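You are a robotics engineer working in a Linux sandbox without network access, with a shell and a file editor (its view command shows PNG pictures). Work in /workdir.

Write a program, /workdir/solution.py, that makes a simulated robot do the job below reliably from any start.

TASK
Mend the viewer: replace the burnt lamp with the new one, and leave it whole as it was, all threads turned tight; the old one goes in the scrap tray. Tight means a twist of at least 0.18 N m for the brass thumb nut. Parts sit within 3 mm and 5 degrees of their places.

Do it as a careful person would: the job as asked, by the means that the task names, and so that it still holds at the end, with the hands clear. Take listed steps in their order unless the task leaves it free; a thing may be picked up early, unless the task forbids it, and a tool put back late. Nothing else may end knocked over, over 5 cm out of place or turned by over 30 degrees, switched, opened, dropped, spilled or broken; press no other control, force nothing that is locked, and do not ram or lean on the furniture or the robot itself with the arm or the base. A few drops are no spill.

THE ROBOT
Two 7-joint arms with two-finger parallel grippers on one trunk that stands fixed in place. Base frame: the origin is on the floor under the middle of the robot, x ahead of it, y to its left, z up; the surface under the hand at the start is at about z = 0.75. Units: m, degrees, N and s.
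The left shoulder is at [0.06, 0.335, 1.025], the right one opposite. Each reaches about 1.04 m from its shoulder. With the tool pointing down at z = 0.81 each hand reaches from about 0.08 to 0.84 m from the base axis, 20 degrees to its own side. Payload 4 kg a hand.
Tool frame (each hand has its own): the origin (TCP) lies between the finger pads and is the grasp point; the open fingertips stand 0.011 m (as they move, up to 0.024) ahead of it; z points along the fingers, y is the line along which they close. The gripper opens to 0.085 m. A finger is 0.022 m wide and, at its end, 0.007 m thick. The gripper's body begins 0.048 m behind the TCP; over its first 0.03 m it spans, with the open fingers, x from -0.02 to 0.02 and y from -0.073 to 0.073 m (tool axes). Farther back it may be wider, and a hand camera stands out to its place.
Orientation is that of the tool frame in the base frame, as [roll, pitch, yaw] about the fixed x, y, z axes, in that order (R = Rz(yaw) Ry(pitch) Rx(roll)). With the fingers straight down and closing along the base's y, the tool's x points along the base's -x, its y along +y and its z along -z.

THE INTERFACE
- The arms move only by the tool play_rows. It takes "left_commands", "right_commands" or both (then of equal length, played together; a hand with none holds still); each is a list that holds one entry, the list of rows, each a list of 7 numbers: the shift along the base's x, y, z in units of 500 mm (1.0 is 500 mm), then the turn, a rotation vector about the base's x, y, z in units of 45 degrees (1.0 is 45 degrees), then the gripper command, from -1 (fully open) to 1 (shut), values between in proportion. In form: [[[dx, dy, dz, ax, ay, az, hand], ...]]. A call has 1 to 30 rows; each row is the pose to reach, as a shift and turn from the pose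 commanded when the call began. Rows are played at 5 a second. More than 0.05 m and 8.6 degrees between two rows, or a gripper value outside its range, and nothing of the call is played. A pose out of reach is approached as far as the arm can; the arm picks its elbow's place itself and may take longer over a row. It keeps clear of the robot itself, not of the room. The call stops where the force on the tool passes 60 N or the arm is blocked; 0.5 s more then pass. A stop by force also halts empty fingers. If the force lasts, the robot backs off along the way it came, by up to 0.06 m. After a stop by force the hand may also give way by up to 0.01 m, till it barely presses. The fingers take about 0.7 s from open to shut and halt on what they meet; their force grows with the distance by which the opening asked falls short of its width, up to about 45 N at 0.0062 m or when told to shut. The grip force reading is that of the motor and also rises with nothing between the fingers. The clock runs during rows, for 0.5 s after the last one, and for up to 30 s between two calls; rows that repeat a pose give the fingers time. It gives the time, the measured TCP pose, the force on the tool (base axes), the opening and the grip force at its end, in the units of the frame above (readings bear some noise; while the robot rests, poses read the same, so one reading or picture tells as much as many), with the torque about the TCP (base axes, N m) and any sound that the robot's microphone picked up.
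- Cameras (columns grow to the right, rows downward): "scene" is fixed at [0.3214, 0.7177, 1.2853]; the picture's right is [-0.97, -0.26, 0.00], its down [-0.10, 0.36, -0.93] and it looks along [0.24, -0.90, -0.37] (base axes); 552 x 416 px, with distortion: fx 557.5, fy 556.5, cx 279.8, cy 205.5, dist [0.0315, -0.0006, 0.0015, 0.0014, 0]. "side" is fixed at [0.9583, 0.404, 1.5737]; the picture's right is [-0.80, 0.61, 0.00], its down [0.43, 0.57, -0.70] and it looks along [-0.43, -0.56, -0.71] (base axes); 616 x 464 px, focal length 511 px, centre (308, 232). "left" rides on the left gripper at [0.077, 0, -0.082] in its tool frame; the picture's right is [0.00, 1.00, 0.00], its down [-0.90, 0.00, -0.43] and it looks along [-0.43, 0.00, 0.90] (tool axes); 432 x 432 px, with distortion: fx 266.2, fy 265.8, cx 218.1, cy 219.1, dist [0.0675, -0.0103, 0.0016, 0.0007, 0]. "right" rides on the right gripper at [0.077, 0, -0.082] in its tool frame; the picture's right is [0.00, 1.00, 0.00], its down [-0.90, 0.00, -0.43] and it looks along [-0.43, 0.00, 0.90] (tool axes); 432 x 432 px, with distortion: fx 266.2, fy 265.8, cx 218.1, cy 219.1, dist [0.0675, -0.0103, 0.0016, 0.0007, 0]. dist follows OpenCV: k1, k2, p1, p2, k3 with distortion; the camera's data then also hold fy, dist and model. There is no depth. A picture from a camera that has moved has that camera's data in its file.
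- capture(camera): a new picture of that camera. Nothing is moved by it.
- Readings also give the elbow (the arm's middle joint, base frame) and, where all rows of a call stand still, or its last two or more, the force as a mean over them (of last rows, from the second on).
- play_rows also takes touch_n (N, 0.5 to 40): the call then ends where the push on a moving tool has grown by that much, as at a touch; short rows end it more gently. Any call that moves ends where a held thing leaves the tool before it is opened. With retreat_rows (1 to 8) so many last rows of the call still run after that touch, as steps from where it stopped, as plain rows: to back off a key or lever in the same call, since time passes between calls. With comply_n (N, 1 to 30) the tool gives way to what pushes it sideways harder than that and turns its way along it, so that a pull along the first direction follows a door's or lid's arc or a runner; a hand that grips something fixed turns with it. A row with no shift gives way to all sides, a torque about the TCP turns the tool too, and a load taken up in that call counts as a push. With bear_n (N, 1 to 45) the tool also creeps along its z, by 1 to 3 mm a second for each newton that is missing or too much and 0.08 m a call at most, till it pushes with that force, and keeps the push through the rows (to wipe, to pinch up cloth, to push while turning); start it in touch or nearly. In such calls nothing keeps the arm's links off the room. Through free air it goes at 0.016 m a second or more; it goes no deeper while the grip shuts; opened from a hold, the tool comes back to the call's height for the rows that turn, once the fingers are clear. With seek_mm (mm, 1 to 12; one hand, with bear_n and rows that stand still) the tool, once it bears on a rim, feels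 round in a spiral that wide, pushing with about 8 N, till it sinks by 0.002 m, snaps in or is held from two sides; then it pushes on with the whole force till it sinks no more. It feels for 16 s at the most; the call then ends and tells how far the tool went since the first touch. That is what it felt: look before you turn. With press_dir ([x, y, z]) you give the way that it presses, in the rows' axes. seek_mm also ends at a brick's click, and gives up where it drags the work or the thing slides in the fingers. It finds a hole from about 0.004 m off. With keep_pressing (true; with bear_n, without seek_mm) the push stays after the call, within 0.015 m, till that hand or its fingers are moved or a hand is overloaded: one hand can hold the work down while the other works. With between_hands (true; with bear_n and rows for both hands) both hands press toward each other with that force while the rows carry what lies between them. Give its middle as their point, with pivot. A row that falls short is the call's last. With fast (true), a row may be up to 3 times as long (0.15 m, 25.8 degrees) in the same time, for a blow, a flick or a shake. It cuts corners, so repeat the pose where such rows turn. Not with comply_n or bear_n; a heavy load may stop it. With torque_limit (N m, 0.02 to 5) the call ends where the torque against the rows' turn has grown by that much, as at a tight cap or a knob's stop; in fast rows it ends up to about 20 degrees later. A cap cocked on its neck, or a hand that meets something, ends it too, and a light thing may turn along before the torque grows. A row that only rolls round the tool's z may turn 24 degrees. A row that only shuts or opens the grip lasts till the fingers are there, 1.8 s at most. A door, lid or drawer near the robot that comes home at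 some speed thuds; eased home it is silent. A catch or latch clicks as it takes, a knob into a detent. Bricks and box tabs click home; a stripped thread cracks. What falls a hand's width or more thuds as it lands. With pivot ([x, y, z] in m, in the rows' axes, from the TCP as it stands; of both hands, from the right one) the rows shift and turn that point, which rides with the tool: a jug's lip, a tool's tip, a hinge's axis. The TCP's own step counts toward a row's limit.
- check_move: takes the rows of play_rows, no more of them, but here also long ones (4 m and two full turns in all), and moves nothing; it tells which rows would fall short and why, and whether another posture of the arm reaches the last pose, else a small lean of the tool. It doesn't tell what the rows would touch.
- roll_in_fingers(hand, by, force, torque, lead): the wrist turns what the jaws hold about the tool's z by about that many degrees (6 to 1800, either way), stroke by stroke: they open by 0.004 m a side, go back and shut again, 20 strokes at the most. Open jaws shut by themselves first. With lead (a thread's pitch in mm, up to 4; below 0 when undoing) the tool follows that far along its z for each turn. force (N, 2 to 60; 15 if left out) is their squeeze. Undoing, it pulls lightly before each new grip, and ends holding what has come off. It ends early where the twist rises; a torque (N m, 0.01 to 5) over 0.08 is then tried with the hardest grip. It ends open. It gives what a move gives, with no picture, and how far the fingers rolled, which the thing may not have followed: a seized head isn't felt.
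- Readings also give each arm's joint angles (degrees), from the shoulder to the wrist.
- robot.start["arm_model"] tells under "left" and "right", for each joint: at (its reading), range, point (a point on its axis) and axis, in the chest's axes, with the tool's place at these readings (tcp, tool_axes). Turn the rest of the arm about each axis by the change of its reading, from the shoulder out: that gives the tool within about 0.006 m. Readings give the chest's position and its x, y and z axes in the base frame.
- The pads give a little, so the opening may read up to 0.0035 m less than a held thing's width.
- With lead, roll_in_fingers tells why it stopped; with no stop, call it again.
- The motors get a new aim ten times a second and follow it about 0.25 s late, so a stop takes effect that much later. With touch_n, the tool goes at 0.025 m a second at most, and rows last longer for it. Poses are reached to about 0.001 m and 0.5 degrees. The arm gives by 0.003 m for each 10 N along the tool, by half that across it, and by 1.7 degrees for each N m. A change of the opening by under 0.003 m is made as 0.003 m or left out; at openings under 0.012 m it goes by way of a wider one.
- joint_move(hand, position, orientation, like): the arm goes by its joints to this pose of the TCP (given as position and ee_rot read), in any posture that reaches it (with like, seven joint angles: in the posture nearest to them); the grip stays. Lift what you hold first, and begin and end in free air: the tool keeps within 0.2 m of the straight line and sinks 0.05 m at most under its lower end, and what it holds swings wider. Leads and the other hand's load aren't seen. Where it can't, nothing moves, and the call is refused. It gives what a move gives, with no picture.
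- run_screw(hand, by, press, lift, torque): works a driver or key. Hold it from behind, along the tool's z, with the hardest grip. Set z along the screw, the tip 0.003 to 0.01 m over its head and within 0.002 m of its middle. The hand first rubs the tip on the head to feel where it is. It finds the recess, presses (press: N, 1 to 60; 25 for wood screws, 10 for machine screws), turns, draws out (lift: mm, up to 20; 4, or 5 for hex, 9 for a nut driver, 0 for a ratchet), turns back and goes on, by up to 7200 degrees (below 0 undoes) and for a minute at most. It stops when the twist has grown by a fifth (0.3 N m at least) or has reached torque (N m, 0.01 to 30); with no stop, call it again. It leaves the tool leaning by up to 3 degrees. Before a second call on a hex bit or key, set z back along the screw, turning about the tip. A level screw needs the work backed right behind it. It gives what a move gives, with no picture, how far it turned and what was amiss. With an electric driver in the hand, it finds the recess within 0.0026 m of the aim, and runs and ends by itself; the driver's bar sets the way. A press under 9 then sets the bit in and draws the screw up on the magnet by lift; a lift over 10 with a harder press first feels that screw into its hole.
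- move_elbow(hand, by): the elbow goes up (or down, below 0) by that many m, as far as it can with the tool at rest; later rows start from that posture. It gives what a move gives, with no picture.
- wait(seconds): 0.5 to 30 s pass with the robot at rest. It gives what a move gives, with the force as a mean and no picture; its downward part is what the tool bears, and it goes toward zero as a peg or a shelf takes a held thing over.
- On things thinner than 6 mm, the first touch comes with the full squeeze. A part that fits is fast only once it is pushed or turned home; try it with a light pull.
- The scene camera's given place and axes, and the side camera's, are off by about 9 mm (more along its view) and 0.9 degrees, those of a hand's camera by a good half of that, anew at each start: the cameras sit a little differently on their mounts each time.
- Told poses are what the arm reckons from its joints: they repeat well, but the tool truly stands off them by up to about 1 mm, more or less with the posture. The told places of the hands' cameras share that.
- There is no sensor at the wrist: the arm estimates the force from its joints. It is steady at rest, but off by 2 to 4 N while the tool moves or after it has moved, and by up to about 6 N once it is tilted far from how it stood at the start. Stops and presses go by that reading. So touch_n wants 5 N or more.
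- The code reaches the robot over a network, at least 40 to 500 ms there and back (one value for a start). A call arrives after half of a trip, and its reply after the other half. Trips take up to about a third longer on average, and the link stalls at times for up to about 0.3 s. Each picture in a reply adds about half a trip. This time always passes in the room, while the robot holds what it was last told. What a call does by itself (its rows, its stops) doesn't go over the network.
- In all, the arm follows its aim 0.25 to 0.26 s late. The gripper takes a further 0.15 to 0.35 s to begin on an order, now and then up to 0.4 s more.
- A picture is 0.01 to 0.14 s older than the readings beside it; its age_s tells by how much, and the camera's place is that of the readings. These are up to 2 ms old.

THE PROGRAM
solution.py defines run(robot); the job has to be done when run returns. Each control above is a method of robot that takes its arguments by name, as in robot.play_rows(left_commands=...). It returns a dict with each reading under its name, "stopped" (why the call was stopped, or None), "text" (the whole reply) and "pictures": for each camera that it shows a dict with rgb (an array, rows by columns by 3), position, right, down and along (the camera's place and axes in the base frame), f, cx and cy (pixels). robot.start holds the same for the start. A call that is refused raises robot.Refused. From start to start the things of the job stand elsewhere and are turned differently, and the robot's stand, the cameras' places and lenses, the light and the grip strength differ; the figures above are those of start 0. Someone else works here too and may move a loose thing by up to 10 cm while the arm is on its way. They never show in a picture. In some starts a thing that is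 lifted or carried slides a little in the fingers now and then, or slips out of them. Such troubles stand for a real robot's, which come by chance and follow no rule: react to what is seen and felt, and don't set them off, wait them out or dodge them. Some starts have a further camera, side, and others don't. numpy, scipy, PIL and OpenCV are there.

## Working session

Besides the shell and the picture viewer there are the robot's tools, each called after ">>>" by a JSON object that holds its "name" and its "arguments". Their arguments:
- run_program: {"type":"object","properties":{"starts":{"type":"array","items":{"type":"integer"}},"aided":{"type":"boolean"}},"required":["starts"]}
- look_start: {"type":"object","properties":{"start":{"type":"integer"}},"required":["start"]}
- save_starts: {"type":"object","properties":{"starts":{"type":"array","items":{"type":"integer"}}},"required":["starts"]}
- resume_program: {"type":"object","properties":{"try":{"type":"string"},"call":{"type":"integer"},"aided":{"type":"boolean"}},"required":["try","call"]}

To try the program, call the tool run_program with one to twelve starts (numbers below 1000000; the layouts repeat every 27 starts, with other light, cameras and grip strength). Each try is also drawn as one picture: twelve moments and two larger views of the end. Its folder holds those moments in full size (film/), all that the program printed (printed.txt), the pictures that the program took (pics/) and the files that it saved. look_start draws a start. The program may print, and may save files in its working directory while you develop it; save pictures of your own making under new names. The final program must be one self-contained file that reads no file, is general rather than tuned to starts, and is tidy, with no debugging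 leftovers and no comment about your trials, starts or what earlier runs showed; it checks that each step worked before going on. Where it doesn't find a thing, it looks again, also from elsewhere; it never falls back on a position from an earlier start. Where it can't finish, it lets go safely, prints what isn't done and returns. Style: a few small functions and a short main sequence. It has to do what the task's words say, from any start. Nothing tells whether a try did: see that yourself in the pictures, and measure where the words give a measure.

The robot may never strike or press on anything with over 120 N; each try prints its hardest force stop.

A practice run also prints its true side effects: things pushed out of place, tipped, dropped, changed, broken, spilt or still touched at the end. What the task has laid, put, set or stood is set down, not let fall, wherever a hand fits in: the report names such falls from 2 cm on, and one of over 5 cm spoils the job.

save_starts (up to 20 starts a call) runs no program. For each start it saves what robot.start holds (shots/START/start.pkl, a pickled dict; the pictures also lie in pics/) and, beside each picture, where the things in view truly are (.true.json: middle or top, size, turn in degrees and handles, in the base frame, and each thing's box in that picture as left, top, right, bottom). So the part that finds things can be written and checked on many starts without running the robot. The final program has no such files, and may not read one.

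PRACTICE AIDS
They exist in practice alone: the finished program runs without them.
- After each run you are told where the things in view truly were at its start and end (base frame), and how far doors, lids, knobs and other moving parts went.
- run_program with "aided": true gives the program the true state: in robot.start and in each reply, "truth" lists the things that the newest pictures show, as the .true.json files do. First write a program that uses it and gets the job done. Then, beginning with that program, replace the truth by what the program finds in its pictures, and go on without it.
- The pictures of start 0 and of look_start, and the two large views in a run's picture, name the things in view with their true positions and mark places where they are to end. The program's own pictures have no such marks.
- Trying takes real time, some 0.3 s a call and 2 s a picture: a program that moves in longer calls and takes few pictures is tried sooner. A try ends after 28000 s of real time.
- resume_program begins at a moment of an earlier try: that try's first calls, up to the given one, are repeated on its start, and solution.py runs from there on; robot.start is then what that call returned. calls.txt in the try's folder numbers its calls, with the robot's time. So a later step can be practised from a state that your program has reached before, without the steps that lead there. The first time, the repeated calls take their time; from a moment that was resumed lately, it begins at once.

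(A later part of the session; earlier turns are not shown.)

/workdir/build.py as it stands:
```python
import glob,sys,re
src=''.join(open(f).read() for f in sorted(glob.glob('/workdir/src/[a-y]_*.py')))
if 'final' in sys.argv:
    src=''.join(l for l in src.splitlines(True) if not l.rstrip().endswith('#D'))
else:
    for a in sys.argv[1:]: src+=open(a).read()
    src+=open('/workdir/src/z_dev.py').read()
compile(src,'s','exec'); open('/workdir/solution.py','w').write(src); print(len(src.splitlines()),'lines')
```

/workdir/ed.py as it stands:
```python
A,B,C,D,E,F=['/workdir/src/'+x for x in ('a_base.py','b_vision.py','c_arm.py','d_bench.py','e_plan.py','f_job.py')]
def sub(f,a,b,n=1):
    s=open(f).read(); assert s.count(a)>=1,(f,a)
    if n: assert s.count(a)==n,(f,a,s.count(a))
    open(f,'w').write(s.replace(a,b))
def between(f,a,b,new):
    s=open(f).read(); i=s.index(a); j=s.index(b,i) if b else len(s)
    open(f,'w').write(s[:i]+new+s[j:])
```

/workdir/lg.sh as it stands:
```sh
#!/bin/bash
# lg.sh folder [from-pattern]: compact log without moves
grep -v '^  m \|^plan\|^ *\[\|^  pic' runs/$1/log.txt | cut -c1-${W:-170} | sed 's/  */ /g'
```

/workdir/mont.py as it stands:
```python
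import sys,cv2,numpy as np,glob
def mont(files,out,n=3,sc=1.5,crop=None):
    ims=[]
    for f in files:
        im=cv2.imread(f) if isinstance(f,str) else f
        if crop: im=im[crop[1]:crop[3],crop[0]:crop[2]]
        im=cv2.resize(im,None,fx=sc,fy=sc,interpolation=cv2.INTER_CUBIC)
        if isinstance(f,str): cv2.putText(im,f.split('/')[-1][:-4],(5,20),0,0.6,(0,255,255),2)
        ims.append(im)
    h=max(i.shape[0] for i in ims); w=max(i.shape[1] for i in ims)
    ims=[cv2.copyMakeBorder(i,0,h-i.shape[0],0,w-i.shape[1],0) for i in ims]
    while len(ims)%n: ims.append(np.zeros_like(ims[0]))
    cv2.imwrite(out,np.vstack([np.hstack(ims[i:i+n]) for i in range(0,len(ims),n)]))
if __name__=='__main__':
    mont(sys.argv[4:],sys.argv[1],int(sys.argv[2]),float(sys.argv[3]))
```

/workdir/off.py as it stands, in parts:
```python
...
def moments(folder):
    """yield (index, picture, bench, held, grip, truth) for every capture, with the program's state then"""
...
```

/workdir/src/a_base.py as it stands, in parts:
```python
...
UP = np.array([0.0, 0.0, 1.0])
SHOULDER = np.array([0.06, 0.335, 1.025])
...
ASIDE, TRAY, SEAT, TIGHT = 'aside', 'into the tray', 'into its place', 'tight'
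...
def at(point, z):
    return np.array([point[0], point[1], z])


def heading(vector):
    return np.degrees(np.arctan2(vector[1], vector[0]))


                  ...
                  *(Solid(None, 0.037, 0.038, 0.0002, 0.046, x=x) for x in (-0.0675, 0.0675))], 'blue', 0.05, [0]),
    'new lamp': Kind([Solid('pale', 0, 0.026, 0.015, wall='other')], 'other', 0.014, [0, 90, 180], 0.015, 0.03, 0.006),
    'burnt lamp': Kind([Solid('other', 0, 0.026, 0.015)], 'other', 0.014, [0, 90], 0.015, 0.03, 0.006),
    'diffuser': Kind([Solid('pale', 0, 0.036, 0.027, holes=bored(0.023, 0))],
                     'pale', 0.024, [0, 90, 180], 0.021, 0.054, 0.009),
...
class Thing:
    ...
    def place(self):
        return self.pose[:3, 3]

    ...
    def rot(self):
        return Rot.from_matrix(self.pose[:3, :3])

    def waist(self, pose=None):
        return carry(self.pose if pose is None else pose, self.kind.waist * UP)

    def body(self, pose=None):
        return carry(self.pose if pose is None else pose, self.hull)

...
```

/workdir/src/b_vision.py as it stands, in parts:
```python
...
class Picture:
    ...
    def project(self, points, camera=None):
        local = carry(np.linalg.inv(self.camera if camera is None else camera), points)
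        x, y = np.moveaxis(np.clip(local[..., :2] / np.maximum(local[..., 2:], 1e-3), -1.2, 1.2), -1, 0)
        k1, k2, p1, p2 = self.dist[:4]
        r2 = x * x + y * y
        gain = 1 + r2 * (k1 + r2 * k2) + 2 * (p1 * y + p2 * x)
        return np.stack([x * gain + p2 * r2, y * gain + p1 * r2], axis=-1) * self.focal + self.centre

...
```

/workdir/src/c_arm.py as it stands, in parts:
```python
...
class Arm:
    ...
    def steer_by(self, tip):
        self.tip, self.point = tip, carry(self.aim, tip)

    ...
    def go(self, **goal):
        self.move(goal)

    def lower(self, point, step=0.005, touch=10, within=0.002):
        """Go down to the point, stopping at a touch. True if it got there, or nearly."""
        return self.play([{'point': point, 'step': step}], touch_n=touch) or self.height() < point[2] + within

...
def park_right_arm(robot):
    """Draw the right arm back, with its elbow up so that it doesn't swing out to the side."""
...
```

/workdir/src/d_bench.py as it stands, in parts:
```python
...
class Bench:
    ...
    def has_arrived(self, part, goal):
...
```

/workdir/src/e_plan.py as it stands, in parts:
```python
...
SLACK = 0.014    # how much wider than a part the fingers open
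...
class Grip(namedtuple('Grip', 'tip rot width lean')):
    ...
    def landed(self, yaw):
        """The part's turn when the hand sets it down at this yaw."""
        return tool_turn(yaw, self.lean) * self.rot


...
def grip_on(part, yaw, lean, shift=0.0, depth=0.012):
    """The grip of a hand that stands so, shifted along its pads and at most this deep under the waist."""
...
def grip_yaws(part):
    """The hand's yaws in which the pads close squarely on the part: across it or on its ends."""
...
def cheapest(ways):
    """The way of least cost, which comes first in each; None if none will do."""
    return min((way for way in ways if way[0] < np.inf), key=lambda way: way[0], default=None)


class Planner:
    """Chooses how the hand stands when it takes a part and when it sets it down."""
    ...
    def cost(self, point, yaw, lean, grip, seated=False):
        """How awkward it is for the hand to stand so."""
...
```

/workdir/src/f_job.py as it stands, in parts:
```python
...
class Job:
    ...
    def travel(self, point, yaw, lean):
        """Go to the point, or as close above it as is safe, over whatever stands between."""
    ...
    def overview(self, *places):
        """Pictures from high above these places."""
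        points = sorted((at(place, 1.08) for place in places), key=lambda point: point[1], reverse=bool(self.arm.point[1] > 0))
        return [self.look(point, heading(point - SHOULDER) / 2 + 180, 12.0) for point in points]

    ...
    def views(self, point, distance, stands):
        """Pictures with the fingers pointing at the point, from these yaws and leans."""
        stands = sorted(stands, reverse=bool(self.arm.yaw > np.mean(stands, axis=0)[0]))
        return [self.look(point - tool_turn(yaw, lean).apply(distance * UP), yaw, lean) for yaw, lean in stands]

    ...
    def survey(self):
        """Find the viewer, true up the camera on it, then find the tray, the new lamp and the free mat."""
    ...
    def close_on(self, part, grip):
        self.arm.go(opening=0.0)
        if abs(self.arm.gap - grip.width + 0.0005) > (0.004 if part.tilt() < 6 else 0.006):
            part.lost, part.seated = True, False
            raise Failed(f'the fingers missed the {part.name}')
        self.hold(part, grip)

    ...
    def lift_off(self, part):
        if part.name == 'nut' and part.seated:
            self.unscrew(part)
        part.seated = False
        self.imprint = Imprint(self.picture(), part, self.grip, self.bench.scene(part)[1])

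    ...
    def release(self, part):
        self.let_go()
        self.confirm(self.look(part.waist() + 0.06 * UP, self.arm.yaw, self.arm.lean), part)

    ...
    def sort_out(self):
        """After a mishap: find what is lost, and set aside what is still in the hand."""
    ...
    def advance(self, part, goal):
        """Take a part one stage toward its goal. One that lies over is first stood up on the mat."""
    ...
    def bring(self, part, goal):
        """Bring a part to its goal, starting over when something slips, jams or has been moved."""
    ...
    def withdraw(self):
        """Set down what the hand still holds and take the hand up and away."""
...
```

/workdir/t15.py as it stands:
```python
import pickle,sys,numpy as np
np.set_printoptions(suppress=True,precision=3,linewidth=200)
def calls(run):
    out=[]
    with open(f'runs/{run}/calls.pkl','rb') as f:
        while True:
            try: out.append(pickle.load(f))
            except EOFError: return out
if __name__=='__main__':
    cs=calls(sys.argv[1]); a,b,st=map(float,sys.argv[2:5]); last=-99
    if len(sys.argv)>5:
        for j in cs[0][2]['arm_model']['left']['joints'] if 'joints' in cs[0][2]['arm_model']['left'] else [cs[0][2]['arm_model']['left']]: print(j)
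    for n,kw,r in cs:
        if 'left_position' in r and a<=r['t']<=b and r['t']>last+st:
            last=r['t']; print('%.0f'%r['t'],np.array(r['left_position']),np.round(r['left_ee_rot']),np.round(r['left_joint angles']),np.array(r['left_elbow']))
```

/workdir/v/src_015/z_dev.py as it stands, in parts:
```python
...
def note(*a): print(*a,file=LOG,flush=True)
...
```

```bash
cd /workdir; cat > t16.py <<'E'
from off import *
import sys
ims=[]
for spec in sys.argv[1:]:
    run,name,ks=spec.split(':'); ms=list(moments('runs/'+run))
    for k in ks.split(','):
        p,b,held,grip=ms[int(k)][2](); im=p.rgb[...,::-1]; im=(255*(im/255.)**0.8).astype(np.uint8)
        if name:
            ts=[t for t in p.truth or [] if t['name'].endswith(name) and 'centre' in t]
            px=[p.project(np.array([t['centre']]))[0] for t in ts]; c=min(px,key=lambda q:np.linalg.norm(q-216)) if px else (216,216)
            im=cv2.resize(cv2.getRectSubPix(im,(90,90),tuple(map(float,c))),(270,270),interpolation=cv2.INTER_CUBIC)
        ims.append(im)
mont(ims,'v/a.png',min(6 if name else 4,len(ims)),1 if name else 0.85)
E
python3 t16.py 016_start12:lamp:10,11,12,16,28,29,30,31 016_start3:lamp:34,35,36; grep 'pic\|FIT\|tip' runs/016_start3/log.txt | sed -n '12,40p' | cut -c1-130 | sed 's/  */ /g' | tr '\n' ';'
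```

```text
FIT close tray 0.60 [ 0.5187 -0.2156 0.75 ] tilt 0.0 moved [0. 0. 0.] err [-1.3 -0.6 0. ] tilt None dyaw -0.1; pic 10 call 24; pic 11 call 26; pic 12 call 28;FIT close new lamp 0.77 [0.6426 0.1774 0.776 ] tilt 180.0 moved [0. 0. 0.] err [-0.4 -0.6 0. ] tilt 0 dyaw 0.0; pic 13 call 30;FIT confirm new lamp 0.76 [0.6418 0.1785 0.776 ] tilt 180.0 moved [-0.7 1.1 0. ] err [-1.2 0.5 0. ] tilt 0 dyaw 0.0; pic 14 call 34; pic 15 call 37;FIT held new lamp 0.00 [0.6489 0.2414 0.7873] tilt 86.1 moved [-2.5 -4.4 -1.1] err [-2.6 -3.8 0.2] tilt 90 dyaw 0.0; pic 16 call 43;FIT confirm new lamp 0.63 [0.6537 0.2484 0.765 ] tilt 90.0 moved [2.3 2.5 0. ] err [-1. -1.2 0. ] tilt 90 dyaw 0.0;tip 2.6159326307617476 243.66152595643678 -38; pic 17 call 48; pic 18 call 51;FIT held new lamp 0.00 [0.6447 0.2341 0.7999] tilt 180.0 moved [0. 0. 0.] err [-0.3 0.1 -1.1] tilt 1 dyaw 0.0; pic 19 call 57; pic 20 call 59; pic 21 call 61; pic 22 call 63;FIT close new lamp 0.76 [0.6447 0.2349 0.776 ] tilt 180.0 moved [0. 0. 0.] err [-0.3 -0.1 0. ] tilt 0 dyaw 0.0; pic 23 call 65; pic 24 call 67;tip 22.628247428155362 110.28986016262886 -38; pic 25 call 72; pic 26 call 75;FIT held new lamp 0.00 [0.6239 0.2462 0.7882] tilt 90.4 moved [0. 0. 0.] err [ 0.4 -0. 1.1] tilt 90 dyaw 0.0; pic 27 call 81; pic 28 call 83;
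```

View /workdir/v/a.png

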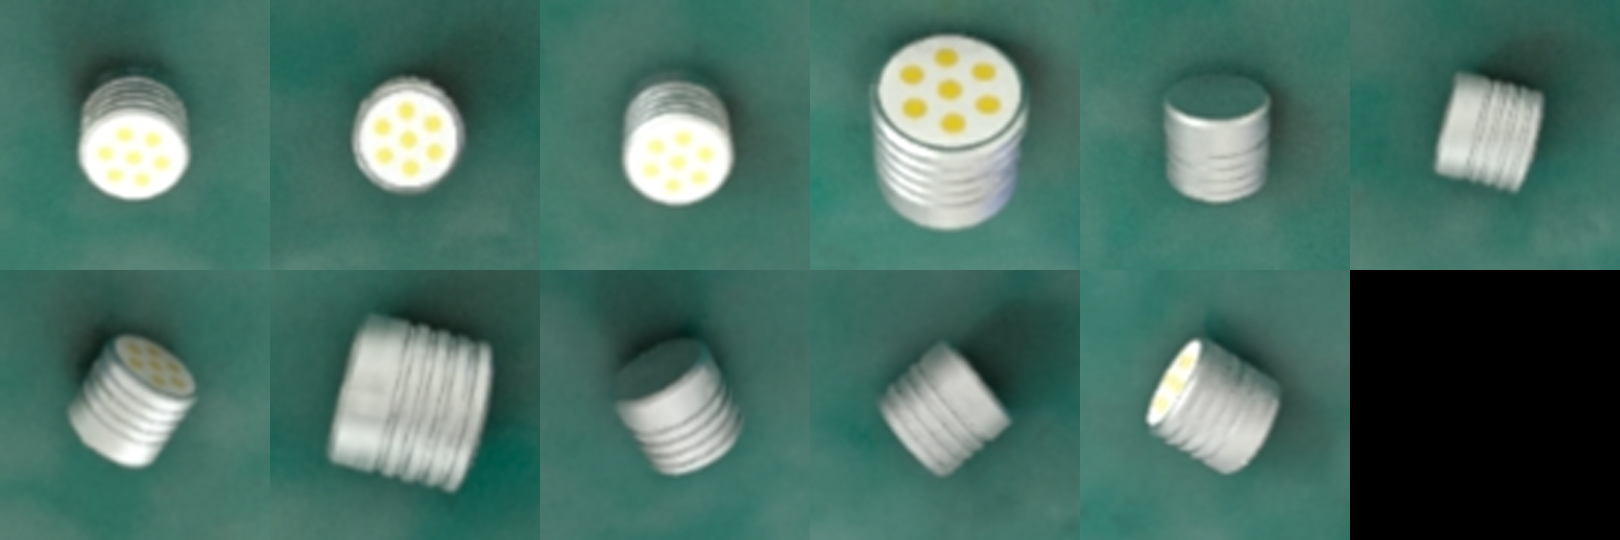

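```bash
cd /workdir; python3 - <<'E'
from ed import *
sub(A,"'other', 0.014, [0, 90, 180], 0.015, 0.03, 0.006),\n    'burnt","'other', 0.014, [0, 90], 0.015, 0.03, 0.006),\n    'burnt")
E
cat > exp1.py <<'E'

# ---- experiment: lay parts over, look at them, stand them up again
def run(robot):
    job = Job(robot); b=job.bench; arm=job.arm
    park_right_arm(robot); job.survey()
    def tip(part):
        pl=Planner(b,part,arm); ways=[]
        for yaw in grip_yaws(part):
            for lean in (-38,52):
                g=grip_on(part,yaw,lean)
                if g.width!=part.kind.width or part.name=='bridge' and abs(g.rot.apply((1,0,0))[1])<0.9: continue
                g=g._replace(lean=14-lean)
                ways.append((pl.cost(part.waist(),yaw,lean,g)+20*(1+g.landed(0).apply(UP)[2]),yaw,lean,g))
        c,yaw,lean,g=cheapest(ways); note('tip',part.name,c,yaw,lean)
        arm.steer_by(g.tip); job.travel(part.waist()+0.06*UP,yaw,lean)
        arm.go(point=at(part.waist(), arm.point[2]), yaw=yaw, lean=lean, opening=g.width + SLACK); arm.lower(part.waist()); job.close_on(part,g)
        job.lift_off(part); job.place(ASIDE); job.release(part); job.sort_out()
    def show(part):
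        p=part.body().mean(axis=0); m=heading(p-SHOULDER)+180
        note('SHOW',part.name,b.parts.index(part),robot.n); job.overview(p)
        job.views(p,0.1+part.kind.size,[(m-75,-12),(m,12),(m+75,-12)])
    def play(part,n):
        try:
            show(part)
            for k in range(n): tip(part); show(part)
            for k in range(5):
                part.lost=False; job.sort_out()
                if b.has_arrived(part,ASIDE): break
                job.advance(part,ASIDE)
            part.lost=False
        except Exception: note(traceback.format_exc()); job.sort_out()
    job.advance(b.new_lamp,ASIDE); play(b.new_lamp,2)
    for part,n in ((b.nuts[1],2),(b.nuts[0],0),(b.bridge,1),(b.sleeves[1],1),(b.sleeves[0],0),(b.plate,0),(b.diffuser,2),(b.burnt_lamp,1)):
        job.bring(part,ASIDE); play(part,n)
    job.withdraw()
E
python3 build.py exp1.py
```

```text
1443 lines
```

>>> {"name": "run_program", "arguments": {"starts": [3,12,101,127], "aided": true}}

```text
start 3: the program ran to its end; ended at 1036 s after 517 calls; force stops 0; side effects: none; picture: runs/017_start3/film.png
truly, at the start (base frame, m): viewer base middle [0.561, 0.024, 0.821], turned -165.0 degrees; lamp middle [0.643, 0.178, 0.763], turned 99.0 degrees; white diffuser middle [0.561, 0.024, 0.79], turned -165.0 degrees; stage plate middle [0.561, 0.024, 0.814], turned -165.0 degrees; camera bridge middle [0.561, 0.024, 0.901], turned -165.0 degrees; black spacer sleeve middle [0.628, 0.042, 0.845], turned -165.0 degrees; black spacer sleeve middle [0.493, 0.006, 0.845], turned -165.0 degrees; brass thumb nut middle [0.628, 0.042, 0.889], turned -165.0 degrees; brass thumb nut middle [0.493, 0.006, 0.889], turned -165.0 degrees; scrap tray top [0.52, -0.215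, 0.753], turned 90.0 degrees; scrap tray middle [0.52, -0.215, 0.77], turned -90.0 degrees
truly, at the end (base frame, m): viewer base middle [0.561, 0.024, 0.821], turned -165.0 degrees; lamp middle [0.645, 0.19, 0.763], turned -121.0 degrees; white diffuser middle [0.374, 0.054, 0.768], turned -166.0 degrees; stage plate middle [0.675, 0.34, 0.756], turned -150.0 degrees; camera bridge middle [0.451, 0.263, 0.768], turned 0.0 degrees; black spacer sleeve middle [0.72, 0.25, 0.775], turned -105.0 degrees; black spacer sleeve middle [0.39, -0.05, 0.775], turned -163.0 degrees; brass thumb nut middle [0.556, 0.159, 0.757], turned -121.0 degrees; brass thumb nut middle [0.45, 0.131, 0.757], turned -16.0 degrees; burnt lamp middle [0.395, -0.149, 0.765], turned -61.0 degrees; scrap tray top [0.52, -0.215, 0.753], turned 90.0 degrees; scrap tray middle [0.52, -0.215, 0.77], turned -90.0 degrees
Starting over: the arm was stopped.

start 12: the program ran to its end; ended at 847 s after 474 calls; force stops 0; side effects: none; picture: runs/017_start12/film.png
truly, at the start (base frame, m): viewer base middle [0.488, 0.062, 0.821], turned -88.0 degrees; lamp middle [0.721, 0.161, 0.763], turned 169.0 degrees; white diffuser middle [0.488, 0.062, 0.79], turned -88.0 degrees; stage plate middle [0.488, 0.062, 0.814], turned -88.0 degrees; camera bridge middle [0.488, 0.062, 0.901], turned -88.0 degrees; black spacer sleeve middle [0.485, 0.132, 0.845], turned -88.0 degrees; black spacer sleeve middle [0.491, -0.008, 0.845], turned -88.0 degrees; brass thumb nut middle [0.485, 0.132, 0.889], turned -88.0 degrees; brass thumb nut middle [0.491, -0.008, 0.889], turned -88.0 degrees; scrap tray top [0.702, -0.034, 0.753], turned 76.0 degrees
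truly, at the end (base frame, m): viewer base middle [0.488, 0.062, 0.821], turned -88.0 degrees; lamp middle [0.721, 0.175, 0.763], turned -41.0 degrees; white diffuser middle [0.39, -0.199, 0.768], turned -100.0 degrees; stage plate middle [0.361, 0.055, 0.756], turned -90.0 degrees; camera bridge middle [0.615, 0.233, 0.768], turned 1.0 degrees; black spacer sleeve middle [0.63, 0.1, 0.775], turned -75.0 degrees; black spacer sleeve middle [0.45, -0.125, 0.775], turned -94.0 degrees; brass thumb nut middle [0.451, 0.249, 0.764], turned 0.0 degrees; brass thumb nut middle [0.54, -0.125, 0.757], turned -7.0 degrees; burnt lamp middle [0.48, 0.325, 0.763], turned -84.0 degrees; scrap tray top [0.702, -0.034, 0.753], turned 76.0 degrees; green catch cup middle [0.565, 0.485, 0.771], turned -90.0 degrees; yellow catch cup middle [0.655, 0.485, 0.771], turned -90.0 degrees; stepped roller middle [0.668, 0.584, 0.773], turned 90.0 degrees; red catch cup middle [0.745, 0.485, 0.771], turned -90.0 degrees

start 101: the program ran to its end; ended at 970 s after 544 calls; force stops 0; side effects: none; picture: runs/017_start101/film.png
truly, at the start (base frame, m): viewer base middle [0.637, 0.067, 0.821], turned -152.0 degrees; lamp middle [0.625, 0.236, 0.763], turned 80.0 degrees; white diffuser middle [0.637, 0.067, 0.79], turned -152.0 degrees; stage plate middle [0.637, 0.067, 0.814], turned -152.0 degrees; camera bridge middle [0.637, 0.067, 0.901], turned -152.0 degrees; black spacer sleeve middle [0.699, 0.101, 0.845], turned -152.0 degrees; black spacer sleeve middle [0.576, 0.034, 0.845], turned -152.0 degrees; brass thumb nut middle [0.699, 0.101, 0.889], turned -152.0 degrees; brass thumb nut middle [0.576, 0.034, 0.889], turned -152.0 degrees; scrap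 tray top [0.57, -0.215, 0.753], turned 90.0 degrees
truly, at the end (base frame, m): viewer base middle [0.637, 0.067, 0.821], turned -151.0 degrees; lamp middle [0.632, 0.236, 0.763], turned -109.0 degrees; white diffuser middle [0.666, 0.326, 0.776], turned -28.0 degrees; stage plate middle [0.39, 0.19, 0.756], turned -150.0 degrees; camera bridge middle [0.428, -0.018, 0.781], turned -43.0 degrees; black spacer sleeve middle [0.539, 0.235, 0.775], turned -118.0 degrees; black spacer sleeve middle [0.451, 0.086, 0.775], turned -151.0 degrees; brass thumb nut middle [0.719, 0.236, 0.765], turned 179.0 degrees; brass thumb nut middle [0.51, 0.145, 0.757], turned -124.0 degrees; burnt lamp middle [0.51, 0.311, 0.763], turned 146.0 degrees; scrap tray top [0.57, -0.215, 0.753], turned 90.0 degrees; green catch cup middle [0.565, 0.485, 0.771], turned -90.0 degrees; yellow catch cup middle [0.655, 0.485, 0.771], turned -90.0 degrees; red catch cup middle [0.745, 0.485, 0.771], turned -90.0 degrees; stepped roller middle [0.668, 0.583, 0.773], turned 90.0 degrees

start 127: the program ran to its end; ended at 1046 s after 519 calls; force stops 0; side effects: none; picture: runs/017_start127/film.png
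truly, at the start (base frame, m): viewer base middle [0.561, -0.063, 0.821], turned -56.0 degrees; lamp middle [0.595, 0.162, 0.763], turned -146.0 degrees; white diffuser middle [0.561, -0.063, 0.79], turned -56.0 degrees; stage plate middle [0.561, -0.063, 0.814], turned -56.0 degrees; camera bridge middle [0.561, -0.063, 0.901], turned -56.0 degrees; black spacer sleeve middle [0.523, -0.005, 0.845], turned -56.0 degrees; black spacer sleeve middle [0.6, -0.121, 0.845], turned -56.0 degrees; brass thumb nut middle [0.523, -0.005, 0.889], turned -56.0 degrees; brass thumb nut middle [0.6, -0.121, 0.889], turned -56.0 degrees; scrap tray top [0.742, -0.028, 0.753], turned 75.0 degrees
truly, at the end (base frame, m): viewer base middle [0.561, -0.063, 0.821], turned -56.0 degrees; lamp middle [0.6, 0.16, 0.763], turned 162.0 degrees; white diffuser middle [0.706, 0.144, 0.768], turned 47.0 degrees; stage plate middle [0.389, -0.245, 0.756], turned -30.0 degrees; camera bridge middle [0.371, -0.103, 0.768], turned 150.0 degrees; black spacer sleeve middle [0.39, 0.04, 0.775], turned -32.0 degrees; black spacer sleeve middle [0.629, 0.07, 0.775], turned -32.0 degrees; brass thumb nut middle [0.474, 0.111, 0.765], turned -30.0 degrees; brass thumb nut middle [0.478, -0.186, 0.757], turned 16.0 degrees; burnt lamp middle [0.39, 0.131, 0.763], turned -41.0 degrees; scrap tray top [0.742, -0.028, 0.753], turned 75.0 degrees
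```

```bash
cd /workdir; for s in 3 12; do echo "## $s"; W=150 ./lg.sh 017_start$s | grep -v '^hold\|FIT held\|^search\|^ *File\|^ *~\|^ *\^' | sed 's/moved \[[^]]*\]//; s/dyaw.*//; s/FIT //' | sed -n '4,$p' | awk '/SHOW/{on=1} on' | grep -v 'confirm.* tilt 0.0 .*tilt 0 ' | cut -c1-110 | head -75; done
```

```text
## 3
SHOW new lamp 0 17
tip new lamp 22.91569631092709 239.66662967288627 -38
confirm new lamp 0.65 [0.6381 0.1658 0.765 ] tilt 90.0  err [-0.6 0.2 0. ] tilt 90 
SHOW new lamp 0 24
tip new lamp 42.921405538180984 240.89690391251057 -38
SHOW new lamp 0 31
== nut aside
SHOW nut 8 39
tip nut 22.713465123441807 175.404932856029 -38
Traceback (most recent call last):
<run_path>.Failed: the arm was stopped

home [0.3395 0.1551 1.1887] 0.19965093290906566
== nut aside
SHOW nut 7 47
== bridge aside
SHOW bridge 6 55
tip bridge 22.60346562190575 120.10561277665761 -38
confirm bridge 0.15 [0.4515 0.3084 0.768 ] tilt 90.0  err [ 0. 14.4 -0. ] tilt 91 
Traceback (most recent call last):
<run_path>.Failed: the bridge is not where it should be

close bridge 0.65 [0.4507 0.2933 0.768 ] tilt 90.0  err [-0.4 -0.7 0. ] tilt 91 
== sleeve aside
!! mishap the arm was stopped
home [0.3425 0.1557 1.1959] 0.19982546698619785
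== sleeve aside
SHOW sleeve 5 70
tip sleeve 22.734122344748716 80.16704599586278 -38
confirm sleeve 0.47 [0.7309 0.1984 0.76 ] tilt 90.0  err [-1.2 0.2 0. ] tilt 90 
SHOW sleeve 5 77
== sleeve aside
confirm sleeve 0.52 [0.731 0.1981 0.76 ] tilt 90.0  err [-1.2 -0.1 0. ] tilt 90 
== sleeve aside
SHOW sleeve 4 89
== plate aside
SHOW plate 3 97
== diffuser aside
SHOW diffuser 2 105
tip diffuser 22.615696486042353 63.27885853961428 -38
confirm diffuser 0.78 [0.3674 0.0379 0.777 ] tilt 90.0  err [-0.5 0.5 0. ] tilt 90 
SHOW diffuser 2 112
tip diffuser 2.64145474557759 59.80986260070042 -38
confirm diffuser 0.70 [0.3745 0.0552 0.786 ] tilt 180.0  err [-0.5 0.2 0. ] tilt 180 
SHOW diffuser 2 119
== diffuser aside
confirm diffuser 0.79 [0.374 0.0551 0.786 ] tilt 180.0  err [-1. 0.1 0. ] tilt 180 
confirm diffuser 0.73 [0.3685 0.053 0.777 ] tilt 90.0  err [ 0.2 -0.2 0. ] tilt 90 
== diffuser aside
confirm diffuser 0.80 [0.3678 0.0531 0.777 ] tilt 90.0  err [-0.2 -0.3 0. ] tilt 90 
== burnt lamp aside
SHOW burnt lamp 1 135
tip burnt lamp 22.597069461144184 64.80525938326338 -38
confirm burnt lamp 0.16 [ 0.4035 -0.1382 0.765 ] tilt 90.0  err [-3. 4.7 -0. ] tilt 90 
Traceback (most recent call last):
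<run_path>.Failed: the burnt lamp is not where it should be

close burnt lamp 0.72 [ 0.3831 -0.1556 0.765 ] tilt 90.0  err [-0.6 -0.2 0. ] tilt 90 
END t 1035.5
## 12
SHOW new lamp 0 17
tip new lamp 23.034121546109482 256.3618033774234 -38
confirm new lamp 0.69 [0.7208 0.1621 0.765 ] tilt 90.0  err [-0.1 0.1 -0. ] tilt 90 
SHOW new lamp 0 24
tip new lamp 43.183757430465775 269.6485312389375 -38
SHOW new lamp 0 31
== nut aside
SHOW nut 8 39
tip nut 22.683333283275733 167.70341782869687 -38
confirm nut 0.28 [0.4517 0.2426 0.765 ] tilt 90.0  err [0.6 1.1 1. ] tilt 90 
Traceback (most recent call last):
<run_path>.Failed: the nut is not where it should be

close nut 0.52 [0.4505 0.241 0.765 ] tilt 90.0  err [-0.4 -0.5 1. ] tilt 90 
== nut aside
SHOW nut 7 54
== bridge aside
SHOW bridge 6 62
tip bridge 24.529370123196294 210.0295581955442 -38
confirm bridge 0.17 [0.6176 0.2759 0.768 ] tilt 90.0  err [ 1.4 11.9 0. ] tilt 91 
Traceback (most recent call last):
<run_path>.Failed: the bridge is not where it should be

close bridge 0.70 [0.6151 0.263 0.768 ] tilt 90.0  err [ 0.5 -1. 0. ] tilt 91 
== sleeve aside
SHOW sleeve 5 77
tip sleeve 22.597069297683298 99.72768983812415 -38
confirm sleeve 0.47 [0.6038 0.079 0.76 ] tilt 90.0  err [0.5 0.5 0. ] tilt 90 
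SHOW sleeve 5 84
== sleeve aside
confirm sleeve 0.55 [0.6038 0.0788 0.76 ] tilt 90.0  err [0.5 0.3 0. ] tilt 90 
== sleeve aside
SHOW sleeve 4 96
== plate aside
SHOW plate 3 104
== diffuser aside
SHOW diffuser 2 112
Traceback (most recent call last):
<run_path>.Failed: the arm was stopped

home [0.4064 0.2148 1.1048] 0.09999999999999432
== burnt lamp aside
SHOW burnt lamp 1 119
tip burnt lamp 22.597069173221755 118.67719852370755 -38
confirm burnt lamp 0.55 [0.4924 0.3125 0.765 ] tilt 90.0  err [1.4 0.5 0. ] tilt 90 
SHOW burnt lamp 1 126
== burnt lamp aside
confirm burnt lamp 0.49 [0.4923 0.3124 0.765 ] tilt 90.0  err [1.2 0.4 0. ] tilt 90 
END t 846.9
```

```bash
cd /workdir; for s in 3 12 101 127; do grep -B1 'out of reach' runs/017_start$s/log.txt | grep '  m ' | sed 's/  */ /g' | cut -c1-330; done; python3 t15.py 017_start3 225 330 4
```

```text
 m t340.5 [0.5534 0.1337 0.8845] y85 l-12.0 e0.0 err [-0. -0.7 -0.3] r[ 0. 0.1 -0.2] F[ 1. 0.8 -1.2] gap 0.0852 
 m t343.4 [0.5554 0.1587 0.8325] y175 l-38.0 e0.4 err [-2.7 -8.4 67.5] r[ -1.5 -6.1 -21. ] F[-0.4 1.2 -2.6] gap 0.0852 left hand out of reach, approached as far as the arm can: row 10 (row 10: joint 6 at its end (1 is at the shoulder); short by 0.002 m and 7.0 degrees)
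 m t344.4 [0.5555 0.1532 1.08 ] y154 l-31.5 e14.5 err [ 4.3 -2. -176.3] r[ 4.7 12.9 -0.1] F[ 0.1 1.2 -2.8] gap 0.0852 left hand out of reach, approached as far as the arm can: row 1 (row 1: joint 6 at its end (1 is at the shoulder); short by 0.024 m and 1.0 degrees)
 m t601.8 [0.6281 0.0415 0.912 ] y108 l0.0 e0.0 err [-36.4 45.9 -5.1] r[ 2.1 0.8 -2.5] F[ 0.5 0.1 -0.8] gap 0.0852 left hand out of reach, approached as far as the arm can: row 8 (row 8: joint 1 at its end (1 is at the shoulder); short by 0.005 m and 0.0 degrees)
 m t602.8 [0.5915 0.0879 1.08 ] y105 l-2.4 e0.0 err [ -0.8 2.1 -150.2] r[-0.2 -0.3 0.3] F[ 0.2 -1.7 -1.1] gap 0.0852 left hand out of reach, approached as far as the arm can: row 1 (row 1: joint 1 at its end (1 is at the shoulder); short by 0.012 m and 0.0 degrees)
 m t742.8 [ 0.3723 -0.2186 0.8893] y47 l-12.0 e0.0 err [ 0.6 3. -0.6] r[-1.6 1.2 6.1] F[-1.2 1.7 0.1] gap 0.0851 left hand out of reach, approached as far as the arm can: row 10 (row 10: the arm would meet the other arm; short by 0.004 m and 6.0 degrees)
 m t747.2 [ 0.3725 -0.2157 1.08 ] y53 l-9.6 e6.3 err [ 1.1 -0.3 -159.1] r[5.4 3. 0.2] F[-0.2 0.6 0.1] gap 0.0851 left hand out of reach, approached as far as the arm can: row 3 (row 3: the arm would meet the other arm; short by 0.032 m and 0.0 degrees)
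 m t659.6 [0.5398 0.2343 1.08 ] y150 l-38.0 e11.2 err [ 2.8 -0.7 -178.1] r[ 2.1 10.8 0.2] F[0.5 1. 0.7] gap 0.0851 left hand out of reach, approached as far as the arm can: row 2 (row 2: joint 6 at its end (1 is at the shoulder); short by 0.006 m and 0.0 degrees)
230 [0.628 0.042 0.91 ] [ 180.   -0. -162.] [  9.  63. -61.  49.  51.  89. 113.] [0.43  0.283 1.221]
236 [0.628 0.042 0.911] [180.  -0. 108.] [  46.   58.   56.   52.  -45.   87. -113.] [0.316 0.075 1.241]
244 [0.629 0.041 0.911] [-180.    0. -162.] [  9.  61. -55.  49.  46.  87. 114.] [0.422 0.278 1.234]
251 [0.628 0.042 0.913] [180.   0. 108.] [  48.   60.   63.   52.  -51.   90. -111.] [0.314 0.063 1.228]
258 [0.628 0.041 0.912] [ 180.    0. -162.] [ 10.  60. -52.  49.  43.  86. 116.] [0.417 0.274 1.241]
265 [0.628 0.042 0.913] [-180.   -0.  108.] [  45.   57.   53.   51.  -42.   86. -115.] [0.318 0.082 1.247]
273 [0.628 0.042 0.913] [-180.    0. -162.] [ 10.  61. -55.  49.  46.  87. 114.] [0.421 0.278 1.235]
280 [0.628 0.042 0.914] [-180.   -0.  108.] [  45.   57.   53.   51.  -42.   86. -115.] [0.318 0.083 1.247]
287 [0.628 0.042 0.913] [-180.    0. -162.] [ 10.  61. -55.  49.  46.  87. 114.] [0.421 0.278 1.236]
294 [0.628 0.042 0.915] [180.  -0. 108.] [  45.   57.   53.   51.  -42.   87. -114.] [0.317 0.082 1.247]
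303 [0.629 0.042 0.915] [-180.    0. -162.] [ 10.  60. -51.  49.  42.  86. 116.] [0.416 0.273 1.242]
310 [0.628 0.042 0.916] [180.   0. 108.] [  46.   58.   55.   51.  -44.   87. -114.] [0.317 0.078 1.244]
316 [0.628 0.042 0.95 ] [-180.    0.  108.] [  44.   56.   55.   47.  -43.   92. -115.] [0.317 0.089 1.255]
320 [0.555 0.159 0.798] [180.   0.  30.] [ 40.  49.  36.  90. -34.  53. -22.] [0.308 0.13  1.3  ]
324 [0.555 0.16  0.782] [180.   0.  30.] [ 39.  50.  35.  90. -35.  51. -21.] [0.315 0.129 1.292]
329 [0.552 0.159 1.096] [-180.  -12.  -10.] [ 45.  22.  38.  75. -13.  76.   1.] [0.179 0.221 1.414]
```

```bash
cd /workdir; ls shots/0 shots/0/pics 2>/dev/null | head -20; python3 - <<'E'
from mont import mont
import cv2,glob
ims=[cv2.imread(sorted(glob.glob(f'runs/{r}/film/*.png'))[3]) for r in ('017_start3','017_start12','017_start101','017_start127')]
print(ims[0].shape); mont(ims,'v/a.png',4,400/ims[0].shape[1])
from t15 import *
J=[]
for r in sorted(glob.glob('runs/014_*')):
    j=np.array([c[2]['left_joint angles'] for c in calls(r[5:]) if 'left_joint angles' in c[2]]); print(r,j.min(0).round(),j.max(0).round())
print([c[2]['right_elbow'] for c in calls('017_start3')[:3]],calls('017_start3')[2][2]['right_joint angles'])
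E
```

```text
shots/0:
pics
start.pkl

shots/0/pics:
000_left.json
000_left.png
000_left.true.json
000_right.json
000_right.png
000_right.true.json
000_scene.json
000_scene.png
000_scene.true.json
000_side.json
000_side.png
000_side.true.json
(400, 640, 3)
runs/014_start54 [  -4.    4.  -83.   22.  -61.   34. -111.] [ 79.  76.  93. 122.  59. 103. 147.]
runs/014_start55 [ -43.   19.  -93.   19.  -35.   34. -143.] [ 46.  72.  39. 108.  40.  98. 137.]
runs/014_start56 [ -12.   -0.  -71.   21.  -57.   34. -128.] [ 55.  72.  79. 109.  54. 103. 152.]
runs/014_start57 [   5.    5.  -73.   22.  -63.   38. -122.] [104.  75.  86. 115.  54. 110. 150.]
runs/014_start59 [   1.   11.  -36.   17.  -34.   19. -140.] [ 56.  71.  38. 114.  32.  99. 140.]
runs/014_start60 [ -53.   14.  -83.   21.  -60.   26. -147.] [ 63.  72.  84. 127.  57. 100. 152.]
runs/014_start61 [ -36.   19.  -87.   22.  -56.   30. -149.] [ 69.  68.  80. 127.  54.  98. 132.]
runs/014_start62 [  -0.    7.  -52.   20.  -44.   32. -129.] [ 57.  72.  52. 119.  46. 102. 160.]
runs/014_start63 [ -18.   11.  -73.   22.  -60.   39. -121.] [ 62.  73.  85. 109.  55. 103. 153.]
runs/014_start64 [ -13.    6.  -74.   23.  -60.  -30. -122.] [ 96.  72.  83. 120.  54.  96. 146.]
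runs/014_start65 [   3.   -2.  -73.   22.  -54.   29. -118.] [ 74.  75.  76. 121.  55.  99. 142.]
runs/014_start85 [  -6.   15.  -60.   20.  -55.   40. -149.] [ 69.  76.  67. 104.  51.  98. 148.]
[[0.157, -0.399, 1.4281], [0.1429, -0.3781, 1.4351], [-0.053, -0.229, 1.417]] [-44.1, -20.7, -27.7, 90.9, -10.0, 107.3, 154.6]
```

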